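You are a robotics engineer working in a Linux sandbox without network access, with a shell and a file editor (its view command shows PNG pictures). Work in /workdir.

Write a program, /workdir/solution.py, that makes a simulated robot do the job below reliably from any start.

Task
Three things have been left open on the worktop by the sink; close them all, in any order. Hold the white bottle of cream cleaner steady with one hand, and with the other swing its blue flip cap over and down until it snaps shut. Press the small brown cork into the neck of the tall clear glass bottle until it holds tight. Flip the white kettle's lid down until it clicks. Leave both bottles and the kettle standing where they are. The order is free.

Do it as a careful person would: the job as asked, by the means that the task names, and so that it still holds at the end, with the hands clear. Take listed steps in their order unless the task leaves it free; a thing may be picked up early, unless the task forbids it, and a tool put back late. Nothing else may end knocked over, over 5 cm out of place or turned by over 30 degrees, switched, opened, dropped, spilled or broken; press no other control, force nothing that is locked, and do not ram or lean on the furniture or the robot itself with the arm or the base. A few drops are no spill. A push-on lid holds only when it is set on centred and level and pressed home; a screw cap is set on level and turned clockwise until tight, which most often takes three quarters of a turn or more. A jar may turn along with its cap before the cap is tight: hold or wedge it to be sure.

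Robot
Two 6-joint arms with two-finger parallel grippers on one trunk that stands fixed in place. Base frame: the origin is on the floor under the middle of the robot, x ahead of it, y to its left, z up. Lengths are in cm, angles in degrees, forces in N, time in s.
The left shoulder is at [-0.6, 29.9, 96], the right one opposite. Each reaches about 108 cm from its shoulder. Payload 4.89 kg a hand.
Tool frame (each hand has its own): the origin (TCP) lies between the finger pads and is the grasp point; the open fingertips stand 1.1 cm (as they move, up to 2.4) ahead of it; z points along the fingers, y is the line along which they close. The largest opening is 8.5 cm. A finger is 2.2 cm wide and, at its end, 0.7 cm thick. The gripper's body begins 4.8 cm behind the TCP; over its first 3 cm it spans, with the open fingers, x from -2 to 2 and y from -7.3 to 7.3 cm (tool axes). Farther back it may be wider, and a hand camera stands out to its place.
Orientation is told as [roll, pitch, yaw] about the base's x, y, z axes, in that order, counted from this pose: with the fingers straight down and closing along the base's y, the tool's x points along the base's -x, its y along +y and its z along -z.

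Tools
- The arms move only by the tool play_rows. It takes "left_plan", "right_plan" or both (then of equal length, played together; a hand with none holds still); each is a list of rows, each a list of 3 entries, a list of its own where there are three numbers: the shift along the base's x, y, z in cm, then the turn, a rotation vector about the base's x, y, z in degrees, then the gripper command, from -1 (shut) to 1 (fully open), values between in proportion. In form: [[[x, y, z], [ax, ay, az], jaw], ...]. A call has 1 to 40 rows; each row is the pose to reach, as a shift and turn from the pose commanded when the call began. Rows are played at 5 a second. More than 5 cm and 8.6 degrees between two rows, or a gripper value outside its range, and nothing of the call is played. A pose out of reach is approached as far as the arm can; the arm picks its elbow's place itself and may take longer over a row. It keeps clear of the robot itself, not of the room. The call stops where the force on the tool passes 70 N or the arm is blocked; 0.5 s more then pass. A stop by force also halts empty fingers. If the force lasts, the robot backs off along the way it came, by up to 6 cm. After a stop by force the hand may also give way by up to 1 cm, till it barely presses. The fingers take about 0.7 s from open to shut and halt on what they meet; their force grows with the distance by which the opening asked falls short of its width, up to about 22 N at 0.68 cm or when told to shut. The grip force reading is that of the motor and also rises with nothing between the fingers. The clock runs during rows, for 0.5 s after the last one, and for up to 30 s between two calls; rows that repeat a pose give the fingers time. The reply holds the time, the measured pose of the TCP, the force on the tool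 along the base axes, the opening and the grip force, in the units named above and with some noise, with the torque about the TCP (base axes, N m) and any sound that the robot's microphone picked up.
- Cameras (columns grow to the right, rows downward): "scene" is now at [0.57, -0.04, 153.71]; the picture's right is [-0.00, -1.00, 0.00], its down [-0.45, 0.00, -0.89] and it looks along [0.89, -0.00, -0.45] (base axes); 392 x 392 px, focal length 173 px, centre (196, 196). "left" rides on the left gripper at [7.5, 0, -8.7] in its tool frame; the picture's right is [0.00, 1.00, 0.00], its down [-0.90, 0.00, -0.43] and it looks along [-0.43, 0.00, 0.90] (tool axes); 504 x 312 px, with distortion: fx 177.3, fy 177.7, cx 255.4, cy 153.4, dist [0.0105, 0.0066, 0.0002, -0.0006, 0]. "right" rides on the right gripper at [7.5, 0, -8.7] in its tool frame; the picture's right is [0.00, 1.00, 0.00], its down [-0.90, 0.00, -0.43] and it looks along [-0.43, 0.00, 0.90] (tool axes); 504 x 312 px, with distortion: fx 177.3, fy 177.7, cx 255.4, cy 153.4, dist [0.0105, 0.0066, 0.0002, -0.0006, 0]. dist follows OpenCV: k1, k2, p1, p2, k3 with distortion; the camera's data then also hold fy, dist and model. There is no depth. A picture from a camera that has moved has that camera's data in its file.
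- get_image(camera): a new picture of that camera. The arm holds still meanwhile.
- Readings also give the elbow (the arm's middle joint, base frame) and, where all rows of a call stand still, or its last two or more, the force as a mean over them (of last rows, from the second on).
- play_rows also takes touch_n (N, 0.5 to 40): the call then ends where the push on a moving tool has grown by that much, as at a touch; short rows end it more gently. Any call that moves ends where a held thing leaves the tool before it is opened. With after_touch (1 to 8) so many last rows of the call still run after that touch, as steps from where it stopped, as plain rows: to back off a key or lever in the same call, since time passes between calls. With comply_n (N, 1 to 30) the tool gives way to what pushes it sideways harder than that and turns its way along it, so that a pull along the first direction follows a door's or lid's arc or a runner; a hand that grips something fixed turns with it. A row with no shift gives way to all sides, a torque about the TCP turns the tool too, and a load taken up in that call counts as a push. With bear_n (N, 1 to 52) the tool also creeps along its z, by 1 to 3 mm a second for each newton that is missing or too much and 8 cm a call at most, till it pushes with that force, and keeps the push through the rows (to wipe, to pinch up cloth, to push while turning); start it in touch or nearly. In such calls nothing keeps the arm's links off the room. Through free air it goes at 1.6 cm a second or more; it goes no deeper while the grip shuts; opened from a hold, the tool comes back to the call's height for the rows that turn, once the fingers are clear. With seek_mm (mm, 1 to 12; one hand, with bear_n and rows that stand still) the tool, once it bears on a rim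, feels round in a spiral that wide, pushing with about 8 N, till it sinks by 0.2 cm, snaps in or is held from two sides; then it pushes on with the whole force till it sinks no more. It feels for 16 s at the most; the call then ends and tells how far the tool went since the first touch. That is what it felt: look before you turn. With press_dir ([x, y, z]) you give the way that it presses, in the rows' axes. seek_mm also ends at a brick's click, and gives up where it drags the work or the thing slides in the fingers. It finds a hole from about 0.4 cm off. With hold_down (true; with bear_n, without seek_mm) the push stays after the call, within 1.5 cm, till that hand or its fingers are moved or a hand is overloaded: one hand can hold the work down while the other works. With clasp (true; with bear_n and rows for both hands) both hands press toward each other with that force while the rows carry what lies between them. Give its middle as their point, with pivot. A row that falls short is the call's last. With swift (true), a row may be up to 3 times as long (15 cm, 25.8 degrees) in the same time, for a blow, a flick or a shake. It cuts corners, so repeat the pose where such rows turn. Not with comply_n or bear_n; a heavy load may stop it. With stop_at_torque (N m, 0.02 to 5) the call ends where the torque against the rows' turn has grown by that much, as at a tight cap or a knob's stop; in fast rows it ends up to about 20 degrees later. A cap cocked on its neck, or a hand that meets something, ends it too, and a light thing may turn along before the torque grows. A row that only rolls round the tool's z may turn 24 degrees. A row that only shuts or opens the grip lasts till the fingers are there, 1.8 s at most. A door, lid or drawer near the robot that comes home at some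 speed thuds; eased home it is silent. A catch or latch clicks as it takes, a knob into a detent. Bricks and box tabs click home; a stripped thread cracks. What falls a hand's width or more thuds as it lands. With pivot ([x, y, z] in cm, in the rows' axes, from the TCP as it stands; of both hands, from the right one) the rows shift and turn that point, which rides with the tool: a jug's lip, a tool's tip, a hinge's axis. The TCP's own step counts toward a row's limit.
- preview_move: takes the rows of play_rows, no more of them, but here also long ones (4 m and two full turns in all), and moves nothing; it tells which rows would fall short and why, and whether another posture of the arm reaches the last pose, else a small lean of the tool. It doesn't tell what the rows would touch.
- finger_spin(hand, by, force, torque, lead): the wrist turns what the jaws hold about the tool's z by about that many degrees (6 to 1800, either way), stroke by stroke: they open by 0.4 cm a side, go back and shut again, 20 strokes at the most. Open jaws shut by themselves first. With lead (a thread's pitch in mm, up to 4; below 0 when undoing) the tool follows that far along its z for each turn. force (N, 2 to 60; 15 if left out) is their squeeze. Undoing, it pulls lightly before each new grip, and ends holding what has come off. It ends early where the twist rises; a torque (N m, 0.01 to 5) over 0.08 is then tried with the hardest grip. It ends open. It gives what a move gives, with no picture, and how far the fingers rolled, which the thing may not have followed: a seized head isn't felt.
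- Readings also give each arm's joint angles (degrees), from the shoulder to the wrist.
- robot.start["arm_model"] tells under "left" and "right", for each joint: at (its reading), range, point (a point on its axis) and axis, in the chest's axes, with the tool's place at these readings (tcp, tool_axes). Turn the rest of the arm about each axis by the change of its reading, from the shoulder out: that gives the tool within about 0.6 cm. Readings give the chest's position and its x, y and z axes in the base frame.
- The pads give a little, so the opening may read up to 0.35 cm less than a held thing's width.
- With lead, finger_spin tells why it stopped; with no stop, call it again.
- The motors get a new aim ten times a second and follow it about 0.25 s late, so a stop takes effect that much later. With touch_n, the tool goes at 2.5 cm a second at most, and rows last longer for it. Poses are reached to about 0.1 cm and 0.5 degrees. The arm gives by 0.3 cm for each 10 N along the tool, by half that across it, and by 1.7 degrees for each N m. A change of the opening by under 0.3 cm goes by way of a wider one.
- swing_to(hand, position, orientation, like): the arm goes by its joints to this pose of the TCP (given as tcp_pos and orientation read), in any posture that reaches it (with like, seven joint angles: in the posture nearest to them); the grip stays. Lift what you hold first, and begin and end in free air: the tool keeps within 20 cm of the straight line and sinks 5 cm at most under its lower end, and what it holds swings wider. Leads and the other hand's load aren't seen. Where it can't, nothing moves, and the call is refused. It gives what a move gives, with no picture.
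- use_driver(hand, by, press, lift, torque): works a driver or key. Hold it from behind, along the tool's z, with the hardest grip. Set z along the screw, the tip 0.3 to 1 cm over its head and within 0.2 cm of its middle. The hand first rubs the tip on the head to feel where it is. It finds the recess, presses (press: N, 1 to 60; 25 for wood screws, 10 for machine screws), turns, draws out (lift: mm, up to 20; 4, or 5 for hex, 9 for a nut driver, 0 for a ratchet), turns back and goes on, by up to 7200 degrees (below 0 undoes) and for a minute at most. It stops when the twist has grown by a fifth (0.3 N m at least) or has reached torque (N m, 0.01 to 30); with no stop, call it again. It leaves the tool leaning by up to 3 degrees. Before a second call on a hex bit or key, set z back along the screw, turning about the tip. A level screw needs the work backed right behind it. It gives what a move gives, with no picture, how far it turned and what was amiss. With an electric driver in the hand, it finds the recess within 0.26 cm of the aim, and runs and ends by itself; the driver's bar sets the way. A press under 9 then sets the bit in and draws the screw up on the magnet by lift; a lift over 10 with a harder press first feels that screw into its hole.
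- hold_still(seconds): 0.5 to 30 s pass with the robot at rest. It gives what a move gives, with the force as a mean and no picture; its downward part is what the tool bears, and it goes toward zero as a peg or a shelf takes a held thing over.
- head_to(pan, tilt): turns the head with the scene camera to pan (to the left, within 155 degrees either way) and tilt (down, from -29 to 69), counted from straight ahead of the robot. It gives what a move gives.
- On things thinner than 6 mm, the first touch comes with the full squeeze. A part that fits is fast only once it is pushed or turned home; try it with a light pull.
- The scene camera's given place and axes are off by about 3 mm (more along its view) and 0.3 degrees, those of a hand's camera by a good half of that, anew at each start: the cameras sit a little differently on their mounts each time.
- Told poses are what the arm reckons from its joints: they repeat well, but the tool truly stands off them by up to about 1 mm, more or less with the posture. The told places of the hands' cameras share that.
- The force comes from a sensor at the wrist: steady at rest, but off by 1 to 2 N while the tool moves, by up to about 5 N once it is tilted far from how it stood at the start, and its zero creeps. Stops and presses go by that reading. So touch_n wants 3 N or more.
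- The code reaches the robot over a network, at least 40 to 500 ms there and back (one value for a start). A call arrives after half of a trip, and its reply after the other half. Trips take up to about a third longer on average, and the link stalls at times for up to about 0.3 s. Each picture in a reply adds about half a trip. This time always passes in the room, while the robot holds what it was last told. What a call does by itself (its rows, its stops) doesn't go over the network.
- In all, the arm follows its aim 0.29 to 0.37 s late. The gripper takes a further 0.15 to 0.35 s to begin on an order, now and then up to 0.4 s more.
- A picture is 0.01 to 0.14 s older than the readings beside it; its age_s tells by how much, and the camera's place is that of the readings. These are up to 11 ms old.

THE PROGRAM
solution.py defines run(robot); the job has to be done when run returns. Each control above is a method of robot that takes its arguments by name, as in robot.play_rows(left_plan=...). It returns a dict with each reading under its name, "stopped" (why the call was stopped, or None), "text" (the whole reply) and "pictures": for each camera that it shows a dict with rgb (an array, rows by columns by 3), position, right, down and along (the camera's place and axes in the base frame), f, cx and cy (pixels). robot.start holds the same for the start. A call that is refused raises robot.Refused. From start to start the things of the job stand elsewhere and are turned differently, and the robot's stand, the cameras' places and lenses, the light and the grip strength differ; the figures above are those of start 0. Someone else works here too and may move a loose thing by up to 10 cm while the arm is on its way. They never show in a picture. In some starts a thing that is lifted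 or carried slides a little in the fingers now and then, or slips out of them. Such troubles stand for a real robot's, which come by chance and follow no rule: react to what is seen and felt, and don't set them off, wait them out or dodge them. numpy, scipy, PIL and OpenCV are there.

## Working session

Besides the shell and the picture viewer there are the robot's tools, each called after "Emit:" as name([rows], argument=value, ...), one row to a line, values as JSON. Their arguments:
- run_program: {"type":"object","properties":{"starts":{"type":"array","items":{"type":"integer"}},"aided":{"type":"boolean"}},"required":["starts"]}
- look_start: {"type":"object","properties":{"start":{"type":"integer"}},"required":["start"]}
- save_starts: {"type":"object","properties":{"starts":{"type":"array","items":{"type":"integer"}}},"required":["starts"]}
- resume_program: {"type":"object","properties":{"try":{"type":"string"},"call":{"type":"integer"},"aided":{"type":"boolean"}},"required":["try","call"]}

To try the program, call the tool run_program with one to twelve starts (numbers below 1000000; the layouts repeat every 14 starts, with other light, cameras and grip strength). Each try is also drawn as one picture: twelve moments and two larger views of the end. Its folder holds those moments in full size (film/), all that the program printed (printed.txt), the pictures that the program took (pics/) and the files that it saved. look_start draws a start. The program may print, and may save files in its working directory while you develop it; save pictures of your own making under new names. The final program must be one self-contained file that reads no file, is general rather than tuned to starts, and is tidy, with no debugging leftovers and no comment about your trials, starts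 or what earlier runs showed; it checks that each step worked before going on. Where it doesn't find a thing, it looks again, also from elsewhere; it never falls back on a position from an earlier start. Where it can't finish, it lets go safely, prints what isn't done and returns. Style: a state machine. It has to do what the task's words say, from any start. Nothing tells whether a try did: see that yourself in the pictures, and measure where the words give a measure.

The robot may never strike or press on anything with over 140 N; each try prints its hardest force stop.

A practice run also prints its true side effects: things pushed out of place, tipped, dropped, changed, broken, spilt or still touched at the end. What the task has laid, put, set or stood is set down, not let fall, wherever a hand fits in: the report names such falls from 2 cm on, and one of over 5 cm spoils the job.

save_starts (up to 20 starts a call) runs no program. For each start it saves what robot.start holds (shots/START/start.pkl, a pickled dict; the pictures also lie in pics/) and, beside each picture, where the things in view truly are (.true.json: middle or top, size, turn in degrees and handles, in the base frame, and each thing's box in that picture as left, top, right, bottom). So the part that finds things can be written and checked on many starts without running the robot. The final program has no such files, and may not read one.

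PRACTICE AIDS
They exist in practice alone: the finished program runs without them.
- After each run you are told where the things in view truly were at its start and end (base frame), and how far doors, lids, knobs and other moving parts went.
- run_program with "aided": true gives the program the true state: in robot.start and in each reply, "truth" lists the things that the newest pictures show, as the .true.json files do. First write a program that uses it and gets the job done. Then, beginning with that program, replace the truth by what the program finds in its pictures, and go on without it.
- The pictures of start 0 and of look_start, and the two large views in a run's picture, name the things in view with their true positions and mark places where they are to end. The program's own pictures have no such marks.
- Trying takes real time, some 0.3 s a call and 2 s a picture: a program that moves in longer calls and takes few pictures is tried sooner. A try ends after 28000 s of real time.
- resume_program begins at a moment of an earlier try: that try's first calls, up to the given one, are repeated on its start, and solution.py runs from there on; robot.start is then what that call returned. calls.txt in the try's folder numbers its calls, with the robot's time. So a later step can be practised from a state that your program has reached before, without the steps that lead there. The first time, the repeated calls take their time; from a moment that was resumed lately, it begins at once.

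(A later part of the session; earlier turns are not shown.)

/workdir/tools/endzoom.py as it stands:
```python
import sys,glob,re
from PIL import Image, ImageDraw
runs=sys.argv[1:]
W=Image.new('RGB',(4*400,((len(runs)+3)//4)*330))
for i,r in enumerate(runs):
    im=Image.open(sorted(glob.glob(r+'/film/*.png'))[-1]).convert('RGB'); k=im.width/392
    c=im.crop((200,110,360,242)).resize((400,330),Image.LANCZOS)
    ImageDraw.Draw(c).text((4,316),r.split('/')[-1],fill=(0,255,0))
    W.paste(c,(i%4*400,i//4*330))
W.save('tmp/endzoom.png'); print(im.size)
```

Emit:
run_program(starts=[162,163,164,165,166,167,168,169,170,171,172,173])

```text
start 162: the program ran to its end; ended at 152 s after 70 calls; force stops 0; side effects: none; picture: runs/043_start162/film.png
truly, at the start (base frame, cm): cream cleaner middle [48.3, -12.7, 100.3], turned -89.0 degrees; cream cleaner flip lid middle [52.2, -12.6, 111.4], turned to 150.0 degrees (shut 0.0, open 150.0); tall glass bottle middle [70.1, 17.7, 107.5], turned -118.0 degrees; kettle lid middle [63.8, -38.7, 121.4], turned to 81.9 degrees (shut 0.0, open 82.0)
truly, at the end (base frame, cm): cream cleaner middle [48.1, -12.7, 100.3], turned -89.0 degrees; cream cleaner flip lid middle [48.1, -12.7, 111.0], turned to -0.0 degrees (shut 0.0, open 150.0); tall glass bottle middle [70.0, 17.7, 107.5], turned -119.0 degrees; kettle lid middle [67.5, -34.0, 114.3], turned to -0.0 degrees (shut 0.0, open 82.0)
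truly, parts that move: cream cleaner flip lid turns from 0 (shut) to 150 (open) degrees: 150 at the start, -0 to 150 on the way, -0 at the end; kettle lid turns from 0 (shut) to 82 (open) degrees: 81.9 at the start, -0 to 81.9 on the way, -0 at the end; kettle switch turns from 0 (shut) to 14 (open) degrees: -0 at the start, -0 to -0 on the way, -0 at the end; toaster lever slides from 0 (shut) to 58 (open) mm: -0 at the start, -0 to -0 on the way, -0 at the end; browning dial turns from 0 (shut) to 270 (open) degrees: 0 at the start, 0 to 0 on the way, 0 at the end; toaster cancel button slides from 0 (shut) to 4 (open) mm: -0 at the start, -0 to -0 on the way, -0 at the end

start 163: the program ran to its end; ended at 154 s after 70 calls; force stops 0; side effects: none; picture: runs/043_start163/film.png
truly, at the start (base frame, cm): cream cleaner middle [72.3, -10.6, 100.3], turned -159.0 degrees; cream cleaner flip lid middle [73.7, -14.3, 111.4], turned to 150.0 degrees (shut 0.0, open 150.0); tall glass bottle middle [72.1, 39.0, 107.5], turned -43.0 degrees; kettle lid middle [68.8, -33.7, 121.4], turned to 81.9 degrees (shut 0.0, open 82.0)
truly, at the end (base frame, cm): cream cleaner middle [72.4, -10.7, 100.3], turned -159.0 degrees; cream cleaner flip lid middle [72.4, -10.7, 111.0], turned to -0.0 degrees (shut 0.0, open 150.0); tall glass bottle middle [72.1, 38.9, 107.5], turned -44.0 degrees; kettle lid middle [72.5, -29.0, 114.3], turned to -0.0 degrees (shut 0.0, open 82.0); tall bottle's cork middle [72.1, 38.9, 125.4], turned -90.0 degrees
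truly, parts that move: cream cleaner flip lid turns from 0 (shut) to 150 (open) degrees: 150 at the start, -0 to 150 on the way, -0 at the end; kettle lid turns from 0 (shut) to 82 (open) degrees: 81.9 at the start, -0 to 81.9 on the way, -0 at the end; kettle switch turns from 0 (shut) to 14 (open) degrees: -0 at the start, -0 to -0 on the way, -0 at the end; toaster lever slides from 0 (shut) to 58 (open) mm: -0 at the start, -0 to -0 on the way, -0 at the end; browning dial turns from 0 (shut) to 270 (open) degrees: 0 at the start, 0 to 0 on the way, 0 at the end; toaster cancel button slides from 0 (shut) to 4 (open) mm: -0 at the start, -0 to -0 on the way, -0 at the end

start 164: the program ran to its end; ended at 138 s after 68 calls; force stops 0; side effects: none; picture: runs/043_start164/film.png
truly, at the start (base frame, cm): cream cleaner middle [59.1, -13.3, 100.3], turned 169.0 degrees; cream cleaner flip lid middle [58.3, -17.2, 111.4], turned to 150.0 degrees (shut 0.0, open 150.0); tall glass bottle middle [66.2, 17.4, 107.5], turned 173.0 degrees; kettle lid middle [58.8, -43.7, 121.4], turned to 81.9 degrees (shut 0.0, open 82.0)
truly, at the end (base frame, cm): cream cleaner middle [59.1, -13.3, 100.3], turned 169.0 degrees; cream cleaner flip lid middle [59.1, -13.2, 111.0], turned to -0.0 degrees (shut 0.0, open 150.0); tall glass bottle middle [66.2, 17.5, 107.5], turned 173.0 degrees; kettle lid middle [62.5, -38.9, 114.3], turned to -0.0 degrees (shut 0.0, open 82.0)
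truly, parts that move: cream cleaner flip lid turns from 0 (shut) to 150 (open) degrees: 150 at the start, -0 to 150 on the way, -0 at the end; kettle lid turns from 0 (shut) to 82 (open) degrees: 81.9 at the start, -0 to 81.9 on the way, -0 at the end; kettle switch turns from 0 (shut) to 14 (open) degrees: -0 at the start, -0 to -0 on the way, -0 at the end; toaster lever slides from 0 (shut) to 58 (open) mm: -0 at the start, -0 to -0 on the way, -0 at the end; browning dial turns from 0 (shut) to 270 (open) degrees: 0 at the start, 0 to 0 on the way, 0 at the end; toaster cancel button slides from 0 (shut) to 4 (open) mm: -0 at the start, -0 to -0 on the way, -0 at the end

start 165: the program ran to its end; ended at 156 s after 63 calls; force stops 0; side effects: none; picture: runs/043_start165/film.png
truly, at the start (base frame, cm): cream cleaner middle [67.7, -1.4, 100.3], turned -174.0 degrees; cream cleaner flip lid middle [68.1, -5.3, 111.4], turned to 150.0 degrees (shut 0.0, open 150.0); tall glass bottle middle [49.5, 9.4, 107.5], turned 169.0 degrees; kettle lid middle [63.8, -38.7, 121.4], turned to 81.9 degrees (shut 0.0, open 82.0)
truly, at the end (base frame, cm): cream cleaner middle [67.7, -1.4, 100.3], turned -174.0 degrees; cream cleaner flip lid middle [67.7, -1.3, 111.0], turned to -0.0 degrees (shut 0.0, open 150.0); tall glass bottle middle [49.5, 9.4, 107.5], turned 169.0 degrees; kettle lid middle [67.5, -33.9, 114.3], turned to -0.0 degrees (shut 0.0, open 82.0)
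truly, parts that move: cream cleaner flip lid turns from 0 (shut) to 150 (open) degrees: 150 at the start, -0 to 150 on the way, -0 at the end; kettle lid turns from 0 (shut) to 82 (open) degrees: 81.9 at the start, -0 to 81.9 on the way, -0 at the end; kettle switch turns from 0 (shut) to 14 (open) degrees: -0 at the start, -0 to -0 on the way, -0 at the end; toaster lever slides from 0 (shut) to 58 (open) mm: -0 at the start, -0 to -0 on the way, -0 at the end; browning dial turns from 0 (shut) to 270 (open) degrees: 0 at the start, 0 to 0 on the way, 0 at the end; toaster cancel button slides from 0 (shut) to 4 (open) mm: -0 at the start, -0 to -0 on the way, -0 at the end

start 166: the program ran to its end; ended at 139 s after 65 calls; force stops 0; side effects: none; picture: runs/043_start166/film.png
truly, at the start (base frame, cm): cream cleaner middle [58.4, 7.0, 100.3], turned -178.0 degrees; cream cleaner flip lid middle [58.5, 3.0, 111.4], turned to 150.0 degrees (shut 0.0, open 150.0); tall glass bottle middle [47.4, 32.5, 107.5], turned 19.0 degrees; kettle lid middle [63.8, -38.7, 121.4], turned to 81.9 degrees (shut 0.0, open 82.0)
truly, at the end (base frame, cm): cream cleaner middle [58.4, 7.0, 100.3], turned -178.0 degrees; cream cleaner flip lid middle [58.4, 7.0, 111.0], turned to -0.0 degrees (shut 0.0, open 150.0); tall glass bottle middle [47.5, 32.6, 107.5], turned 19.0 degrees; kettle lid middle [67.5, -34.0, 114.3], turned to -0.0 degrees (shut 0.0, open 82.0); tall bottle's cork middle [47.7, 32.6, 125.5], turned -65.0 degrees
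truly, parts that move: cream cleaner flip lid turns from 0 (shut) to 150 (open) degrees: 150 at the start, -0 to 150 on the way, -0 at the end; kettle lid turns from 0 (shut) to 82 (open) degrees: 81.9 at the start, -0 to 81.9 on the way, -0 at the end; kettle switch turns from 0 (shut) to 14 (open) degrees: -0 at the start, -0 to -0 on the way, -0 at the end; toaster lever slides from 0 (shut) to 58 (open) mm: -0 at the start, -0 to -0 on the way, -0 at the end; browning dial turns from 0 (shut) to 270 (open) degrees: 0 at the start, 0 to 0 on the way, 0 at the end; toaster cancel button slides from 0 (shut) to 4 (open) mm: -0 at the start, -0 to -0 on the way, -0 at the end

start 167: the program ran to its end; ended at 161 s after 68 calls; force stops 0; side effects: none; picture: runs/043_start167/film.png
truly, at the start (base frame, cm): cream cleaner middle [64.9, 1.8, 100.3], turned -50.0 degrees; cream cleaner flip lid middle [67.9, 4.3, 111.4], turned to 150.0 degrees (shut 0.0, open 150.0); tall glass bottle middle [61.3, 18.4, 107.5], turned 101.0 degrees; kettle lid middle [68.8, -33.7, 121.4], turned to 81.9 degrees (shut 0.0, open 82.0)
truly, at the end (base frame, cm): cream cleaner middle [64.8, 1.7, 100.3], turned -50.0 degrees; cream cleaner flip lid middle [64.8, 1.7, 111.0], turned to -0.0 degrees (shut 0.0, open 150.0); tall glass bottle middle [61.8, 18.7, 107.5], turned 102.0 degrees; kettle lid middle [72.5, -29.0, 114.3], turned to -0.0 degrees (shut 0.0, open 82.0)
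truly, parts that move: cream cleaner flip lid turns from 0 (shut) to 150 (open) degrees: 150 at the start, -0 to 150 on the way, -0 at the end; kettle lid turns from 0 (shut) to 82 (open) degrees: 81.9 at the start, -0 to 81.9 on the way, -0 at the end; kettle switch turns from 0 (shut) to 14 (open) degrees: -0 at the start, -0 to -0 on the way, -0 at the end; toaster lever slides from 0 (shut) to 58 (open) mm: -0 at the start, -0 to -0 on the way, -0 at the end; browning dial turns from 0 (shut) to 270 (open) degrees: 0 at the start, 0 to 0 on the way, 0 at the end; toaster cancel button slides from 0 (shut) to 4 (open) mm: -0 at the start, -0 to -0 on the way, -0 at the end

start 168: the program ran to its end; ended at 163 s after 67 calls; force stops 0; side effects: none; picture: runs/043_start168/film.png
truly, at the start (base frame, cm): cream cleaner middle [60.2, -13.5, 100.3], turned -58.0 degrees; cream cleaner flip lid middle [63.5, -11.4, 111.4], turned to 150.0 degrees (shut 0.0, open 150.0); tall glass bottle middle [59.3, 45.8, 107.5], turned -180.0 degrees; kettle lid middle [63.8, -38.7, 121.4], turned to 81.9 degrees (shut 0.0, open 82.0)
truly, at the end (base frame, cm): cream cleaner middle [60.1, -13.6, 100.3], turned -58.0 degrees; cream cleaner flip lid middle [60.0, -13.6, 111.0], turned to -0.0 degrees (shut 0.0, open 150.0); tall glass bottle middle [59.5, 45.5, 107.5], turned 179.0 degrees; kettle lid middle [67.5, -34.0, 114.3], turned to -0.0 degrees (shut 0.0, open 82.0); tall bottle's cork middle [59.5, 45.5, 125.4], turned -80.0 degrees
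truly, parts that move: cream cleaner flip lid turns from 0 (shut) to 150 (open) degrees: 150 at the start, -0 to 150 on the way, -0 at the end; kettle lid turns from 0 (shut) to 82 (open) degrees: 81.9 at the start, -0 to 81.9 on the way, -0 at the end; kettle switch turns from 0 (shut) to 14 (open) degrees: -0 at the start, -0 to -0 on the way, -0 at the end; toaster lever slides from 0 (shut) to 58 (open) mm: -0 at the start, -0 to -0 on the way, -0 at the end; browning dial turns from 0 (shut) to 270 (open) degrees: 0 at the start, 0 to 0 on the way, 0 at the end; toaster cancel button slides from 0 (shut) to 4 (open) mm: -0 at the start, -0 to -0 on the way, -0 at the end

start 169: the program ran to its end; ended at 162 s after 66 calls; force stops 0; side effects: none; picture: runs/043_start169/film.png
truly, at the start (base frame, cm): cream cleaner middle [53.6, 23.5, 100.3], turned -30.0 degrees; cream cleaner flip lid middle [55.6, 26.9, 111.4], turned to 150.0 degrees (shut 0.0, open 150.0); tall glass bottle middle [68.9, 13.6, 107.5], turned -83.0 degrees; kettle lid middle [63.8, -38.7, 121.4], turned to 81.9 degrees (shut 0.0, open 82.0)
truly, at the end (base frame, cm): cream cleaner middle [53.6, 23.5, 100.3], turned -30.0 degrees; cream cleaner flip lid middle [53.6, 23.4, 111.0], turned to -0.0 degrees (shut 0.0, open 150.0); tall glass bottle middle [68.8, 13.6, 107.5], turned -83.0 degrees; kettle lid middle [67.5, -34.0, 114.3], turned to -0.0 degrees (shut 0.0, open 82.0)
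truly, parts that move: cream cleaner flip lid turns from 0 (shut) to 150 (open) degrees: 150 at the start, -0 to 150 on the way, -0 at the end; kettle lid turns from 0 (shut) to 82 (open) degrees: 81.9 at the start, -0 to 81.9 on the way, -0 at the end; kettle switch turns from 0 (shut) to 14 (open) degrees: -0 at the start, -0 to -0 on the way, -0 at the end; toaster lever slides from 0 (shut) to 58 (open) mm: -0 at the start, -0 to -0 on the way, -0 at the end; browning dial turns from 0 (shut) to 270 (open) degrees: 0 at the start, 0 to 0 on the way, 0 at the end; toaster cancel button slides from 0 (shut) to 4 (open) mm: -0 at the start, -0 to -0 on the way, -0 at the end

start 170: the program ran to its end; ended at 154 s after 65 calls; force stops 0; side effects: none; picture: runs/043_start170/film.png
truly, at the start (base frame, cm): cream cleaner middle [64.0, -10.0, 100.3], turned -42.0 degrees; cream cleaner flip lid middle [66.6, -7.1, 111.4], turned to 150.0 degrees (shut 0.0, open 150.0); tall glass bottle middle [61.2, 23.1, 107.5], turned 52.0 degrees; kettle lid middle [68.8, -43.7, 121.4], turned to 81.9 degrees (shut 0.0, open 82.0)
truly, at the end (base frame, cm): cream cleaner middle [64.0, -10.0, 100.3], turned -42.0 degrees; cream cleaner flip lid middle [64.0, -10.0, 111.0], turned to -0.0 degrees (shut 0.0, open 150.0); tall glass bottle middle [61.1, 22.9, 107.5], turned 50.0 degrees; kettle lid middle [72.5, -39.0, 114.3], turned to -0.0 degrees (shut 0.0, open 82.0); tall bottle's cork middle [61.1, 22.9, 125.4], turned -101.0 degrees
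truly, parts that move: cream cleaner flip lid turns from 0 (shut) to 150 (open) degrees: 150 at the start, -0 to 150 on the way, -0 at the end; kettle lid turns from 0 (shut) to 82 (open) degrees: 81.9 at the start, -0 to 81.9 on the way, -0 at the end; kettle switch turns from 0 (shut) to 14 (open) degrees: -0 at the start, -0 to -0 on the way, -0 at the end; toaster lever slides from 0 (shut) to 58 (open) mm: -0 at the start, -0 to -0 on the way, -0 at the end; toaster cancel button slides from 0 (shut) to 4 (open) mm: -0 at the start, -0 to -0 on the way, -0 at the end; browning dial turns from 0 (shut) to 270 (open) degrees: 0 at the start, 0 to 0 on the way, 0 at the end

start 171: the program ran to its end; ended at 151 s after 71 calls; force stops 0; side effects: none; picture: runs/043_start171/film.png
truly, at the start (base frame, cm): cream cleaner middle [53.3, 2.2, 100.3], turned -93.0 degrees; cream cleaner flip lid middle [57.2, 2.0, 111.4], turned to 150.0 degrees (shut 0.0, open 150.0); tall glass bottle middle [69.3, 40.0, 107.5], turned -100.0 degrees; kettle lid middle [63.8, -38.7, 121.4], turned to 81.9 degrees (shut 0.0, open 82.0)
truly, at the end (base frame, cm): cream cleaner middle [53.4, 2.2, 100.3], turned -92.0 degrees; cream cleaner flip lid middle [53.4, 2.2, 111.0], turned to -0.0 degrees (shut 0.0, open 150.0); tall glass bottle middle [69.2, 39.9, 107.5], turned -100.0 degrees; kettle lid middle [67.5, -34.0, 114.3], turned to -0.0 degrees (shut 0.0, open 82.0); tall bottle's cork middle [69.2, 39.9, 125.4], turned -85.0 degrees
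truly, parts that move: cream cleaner flip lid turns from 0 (shut) to 150 (open) degrees: 150 at the start, -0 to 150 on the way, -0 at the end; kettle lid turns from 0 (shut) to 82 (open) degrees: 81.9 at the start, -0 to 81.9 on the way, -0 at the end; kettle switch turns from 0 (shut) to 14 (open) degrees: -0 at the start, -0 to -0 on the way, -0 at the end; toaster lever slides from 0 (shut) to 58 (open) mm: -0 at the start, -0 to -0 on the way, -0 at the end; browning dial turns from 0 (shut) to 270 (open) degrees: 0 at the start, 0 to 0 on the way, 0 at the end; toaster cancel button slides from 0 (shut) to 4 (open) mm: -0 at the start, -0 to -0 on the way, -0 at the end

start 172: the program ran to its end; ended at 143 s after 68 calls; force stops 0; side effects: none; picture: runs/043_start172/film.png
truly, at the start (base frame, cm): cream cleaner middle [49.1, -6.8, 100.3], turned 71.0 degrees; cream cleaner flip lid middle [45.4, -5.5, 111.4], turned to 150.0 degrees (shut 0.0, open 150.0); tall glass bottle middle [63.4, 30.2, 107.5], turned 2.0 degrees; kettle lid middle [63.8, -38.7, 121.4], turned to 81.9 degrees (shut 0.0, open 82.0)
truly, at the end (base frame, cm): cream cleaner middle [49.1, -6.8, 100.3], turned 71.0 degrees; cream cleaner flip lid middle [49.2, -6.8, 111.0], turned to -0.0 degrees (shut 0.0, open 150.0); tall glass bottle middle [63.3, 30.1, 107.5], turned 1.0 degrees; kettle lid middle [67.5, -34.0, 114.3], turned to -0.0 degrees (shut 0.0, open 82.0); tall bottle's cork middle [63.3, 30.1, 125.4], turned -97.0 degrees
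truly, parts that move: cream cleaner flip lid turns from 0 (shut) to 150 (open) degrees: 150 at the start, -0 to 150 on the way, -0 at the end; kettle lid turns from 0 (shut) to 82 (open) degrees: 81.9 at the start, -0 to 81.9 on the way, -0 at the end; kettle switch turns from 0 (shut) to 14 (open) degrees: -0 at the start, -0 to -0 on the way, -0 at the end; toaster lever slides from 0 (shut) to 58 (open) mm: -0 at the start, -0 to -0 on the way, -0 at the end; browning dial turns from 0 (shut) to 270 (open) degrees: 0 at the start, 0 to 0 on the way, 0 at the end; toaster cancel button slides from 0 (shut) to 4 (open) mm: -0 at the start, -0 to -0 on the way, -0 at the end

start 173: the program ran to its end; ended at 144 s after 69 calls; force stops 0; side effects: none; picture: runs/043_start173/film.png
truly, at the start (base frame, cm): cream cleaner middle [52.9, 23.0, 100.3], turned 85.0 degrees; cream cleaner flip lid middle [49.0, 23.3, 111.4], turned to 150.0 degrees (shut 0.0, open 150.0); tall glass bottle middle [69.5, 42.8, 107.5], turned -140.0 degrees; kettle lid middle [68.8, -33.7, 121.4], turned to 81.9 degrees (shut 0.0, open 82.0)
truly, at the end (base frame, cm): cream cleaner middle [52.9, 23.0, 100.3], turned 86.0 degrees; cream cleaner flip lid middle [52.9, 23.0, 111.0], turned to -0.0 degrees (shut 0.0, open 150.0); tall glass bottle middle [69.8, 42.5, 107.5], turned -141.0 degrees; kettle lid middle [72.5, -29.0, 114.3], turned to -0.0 degrees (shut 0.0, open 82.0); tall bottle's cork middle [69.8, 42.5, 125.4], turned -87.0 degrees
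truly, parts that move: cream cleaner flip lid turns from 0 (shut) to 150 (open) degrees: 150 at the start, -0 to 150 on the way, -0 at the end; kettle lid turns from 0 (shut) to 82 (open) degrees: 81.9 at the start, -0 to 81.9 on the way, -0 at the end; kettle switch turns from 0 (shut) to 14 (open) degrees: -0 at the start, -0 to -0 on the way, -0 at the end; toaster lever slides from 0 (shut) to 58 (open) mm: -0 at the start, -0 to -0 on the way, -0 at the end; browning dial turns from 0 (shut) to 270 (open) degrees: 0 at the start, 0 to 0 on the way, 0 at the end; toaster cancel button slides from 0 (shut) to 4 (open) mm: -0 at the start, -0 to -0 on the way, -0 at the end
```

Emit:
run_program(starts=[174,175])

```text
start 174: the program ran to its end; ended at 164 s after 67 calls; force stops 0; side effects: none; picture: runs/044_start174/film.png
truly, at the start (base frame, cm): cream cleaner middle [50.7, 4.0, 100.3], turned -116.0 degrees; cream cleaner flip lid middle [54.2, 2.2, 111.4], turned to 150.0 degrees (shut 0.0, open 150.0); tall glass bottle middle [61.4, -0.8, 107.5], turned 105.0 degrees; kettle lid middle [63.8, -43.7, 121.4], turned to 81.9 degrees (shut 0.0, open 82.0)
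truly, at the end (base frame, cm): cream cleaner middle [50.6, 4.0, 100.3], turned -117.0 degrees; cream cleaner flip lid middle [50.5, 4.1, 111.0], turned to -0.0 degrees (shut 0.0, open 150.0); tall glass bottle middle [61.2, -0.8, 107.5], turned 105.0 degrees; kettle lid middle [67.5, -38.9, 114.3], turned to -0.0 degrees (shut 0.0, open 82.0)
truly, parts that move: cream cleaner flip lid turns from 0 (shut) to 150 (open) degrees: 150 at the start, -0 to 150 on the way, -0 at the end; kettle lid turns from 0 (shut) to 82 (open) degrees: 81.9 at the start, -0 to 81.9 on the way, -0 at the end; kettle switch turns from 0 (shut) to 14 (open) degrees: -0 at the start, -0 to -0 on the way, -0 at the end; toaster lever slides from 0 (shut) to 58 (open) mm: -0 at the start, -0 to -0 on the way, -0 at the end; browning dial turns from 0 (shut) to 270 (open) degrees: 0 at the start, 0 to 0 on the way, 0 at the end; toaster cancel button slides from 0 (shut) to 4 (open) mm: -0 at the start, -0 to -0 on the way, -0 at the end

start 175: the program ran to its end; ended at 145 s after 69 calls; force stops 0; side effects: none; picture: runs/044_start175/film.png
truly, at the start (base frame, cm): cream cleaner middle [60.5, 23.7, 100.3], turned -47.0 degrees; cream cleaner flip lid middle [63.4, 26.4, 111.4], turned to 150.0 degrees (shut 0.0, open 150.0); tall glass bottle middle [69.4, 12.6, 107.5], turned -116.0 degrees; kettle lid middle [63.8, -38.7, 121.4], turned to 81.9 degrees (shut 0.0, open 82.0)
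truly, at the end (base frame, cm): cream cleaner middle [60.5, 23.7, 100.3], turned -47.0 degrees; cream cleaner flip lid middle [60.5, 23.6, 111.0], turned to -0.0 degrees (shut 0.0, open 150.0); tall glass bottle middle [69.4, 12.7, 107.5], turned -116.0 degrees; kettle lid middle [67.5, -34.0, 114.3], turned to -0.0 degrees (shut 0.0, open 82.0)
truly, parts that move: cream cleaner flip lid turns from 0 (shut) to 150 (open) degrees: 150 at the start, -0 to 150 on the way, -0 at the end; kettle lid turns from 0 (shut) to 82 (open) degrees: 81.9 at the start, -0 to 81.9 on the way, -0 at the end; kettle switch turns from 0 (shut) to 14 (open) degrees: -0 at the start, -0 to -0 on the way, -0 at the end; toaster lever slides from 0 (shut) to 58 (open) mm: -0 at the start, -0 to -0 on the way, -0 at the end; browning dial turns from 0 (shut) to 270 (open) degrees: 0 at the start, 0 to 0 on the way, 0 at the end; toaster cancel button slides from 0 (shut) to 4 (open) mm: -0 at the start, -0 to -0 on the way, -0 at the end
```

```bash
cd /workdir; sed -i 's/im.crop((200,110,360,242))/im.crop((180,100,380,265))/' tools/endzoom.py; python tools/endzoom.py runs/043_start* runs/044_start*; cat runs/043_start*/printed.txt runs/044_start*/printed.txt | wc -c; md5sum solution.py runs/044_start174/solution.py runs/043_start162/solution.py
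```

```text
(640, 400)
0
2907e9ee826be58c8123381f277f3050  solution.py
2907e9ee826be58c8123381f277f3050  runs/044_start174/solution.py
2907e9ee826be58c8123381f277f3050  runs/043_start162/solution.py
```

View /workdir/tmp/endzoom.png

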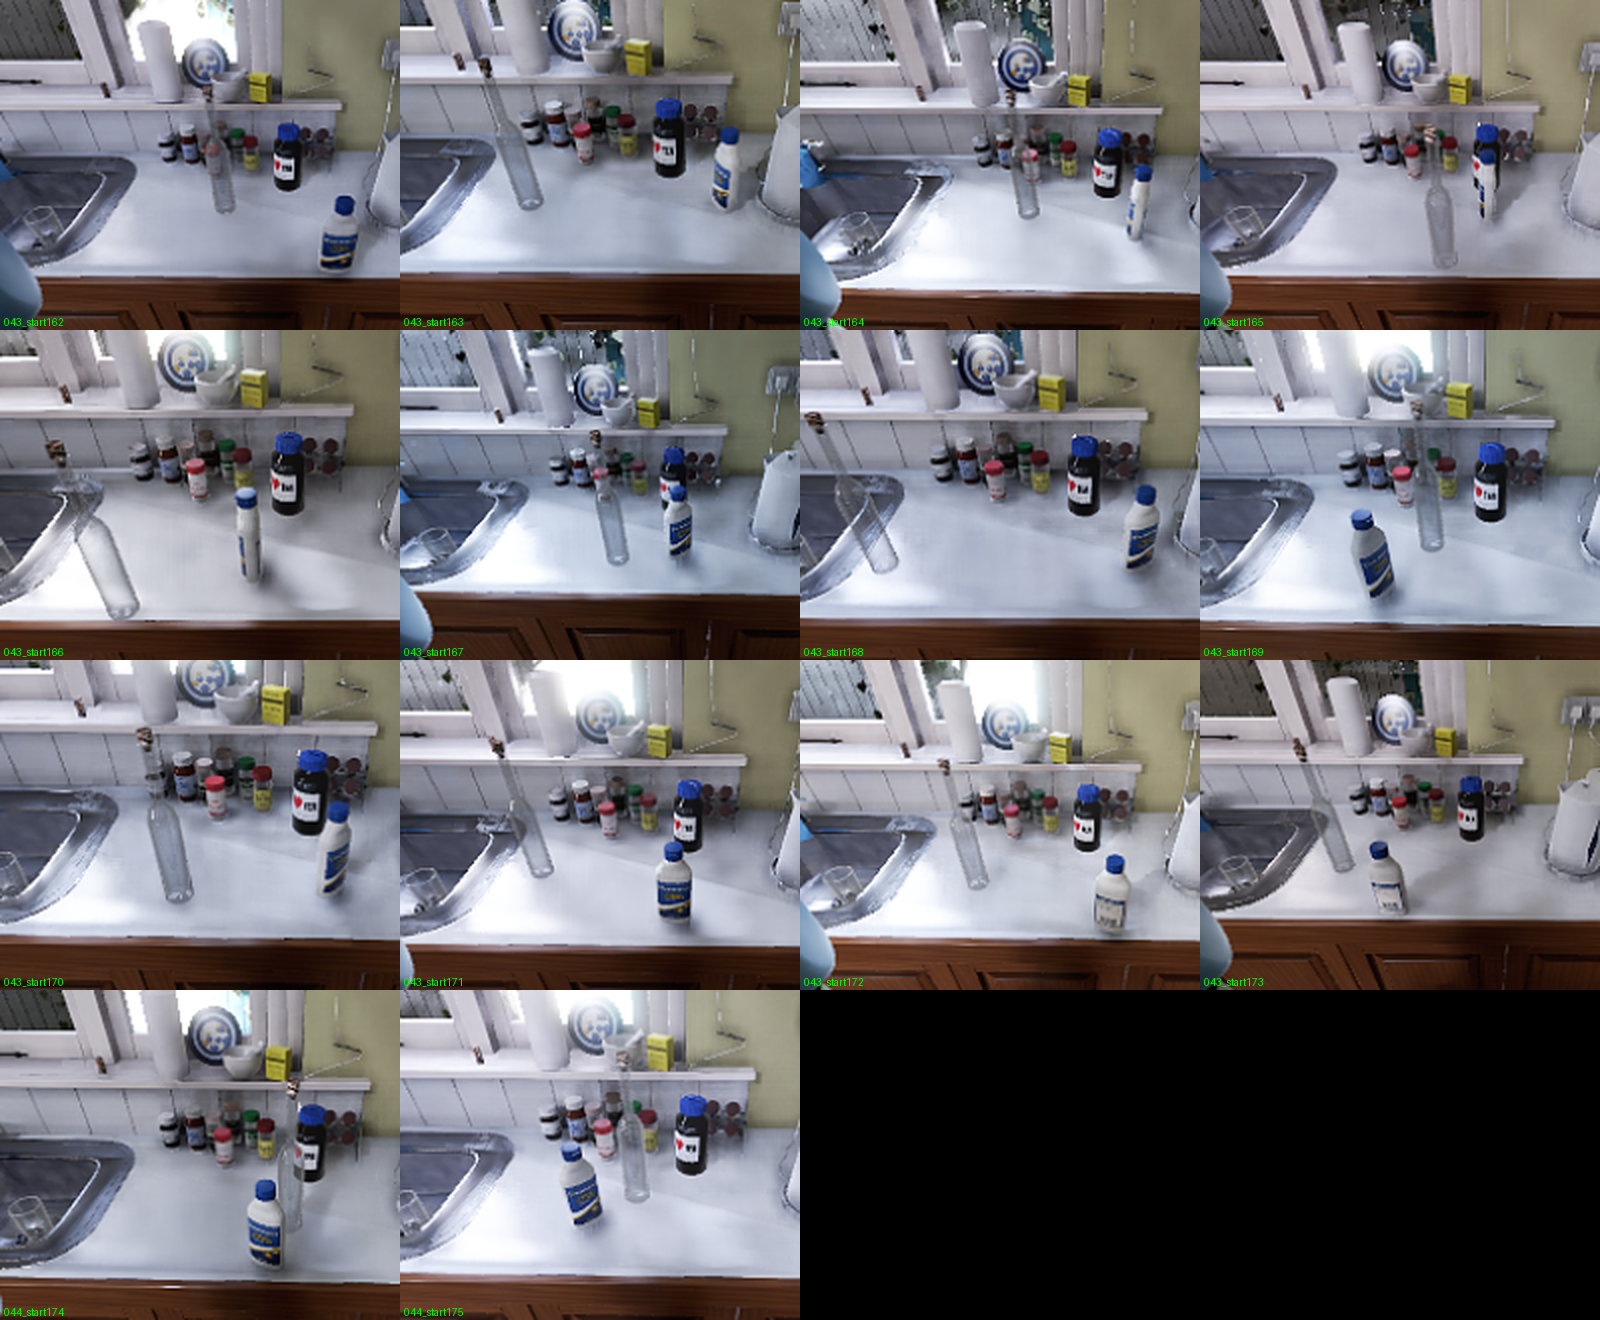

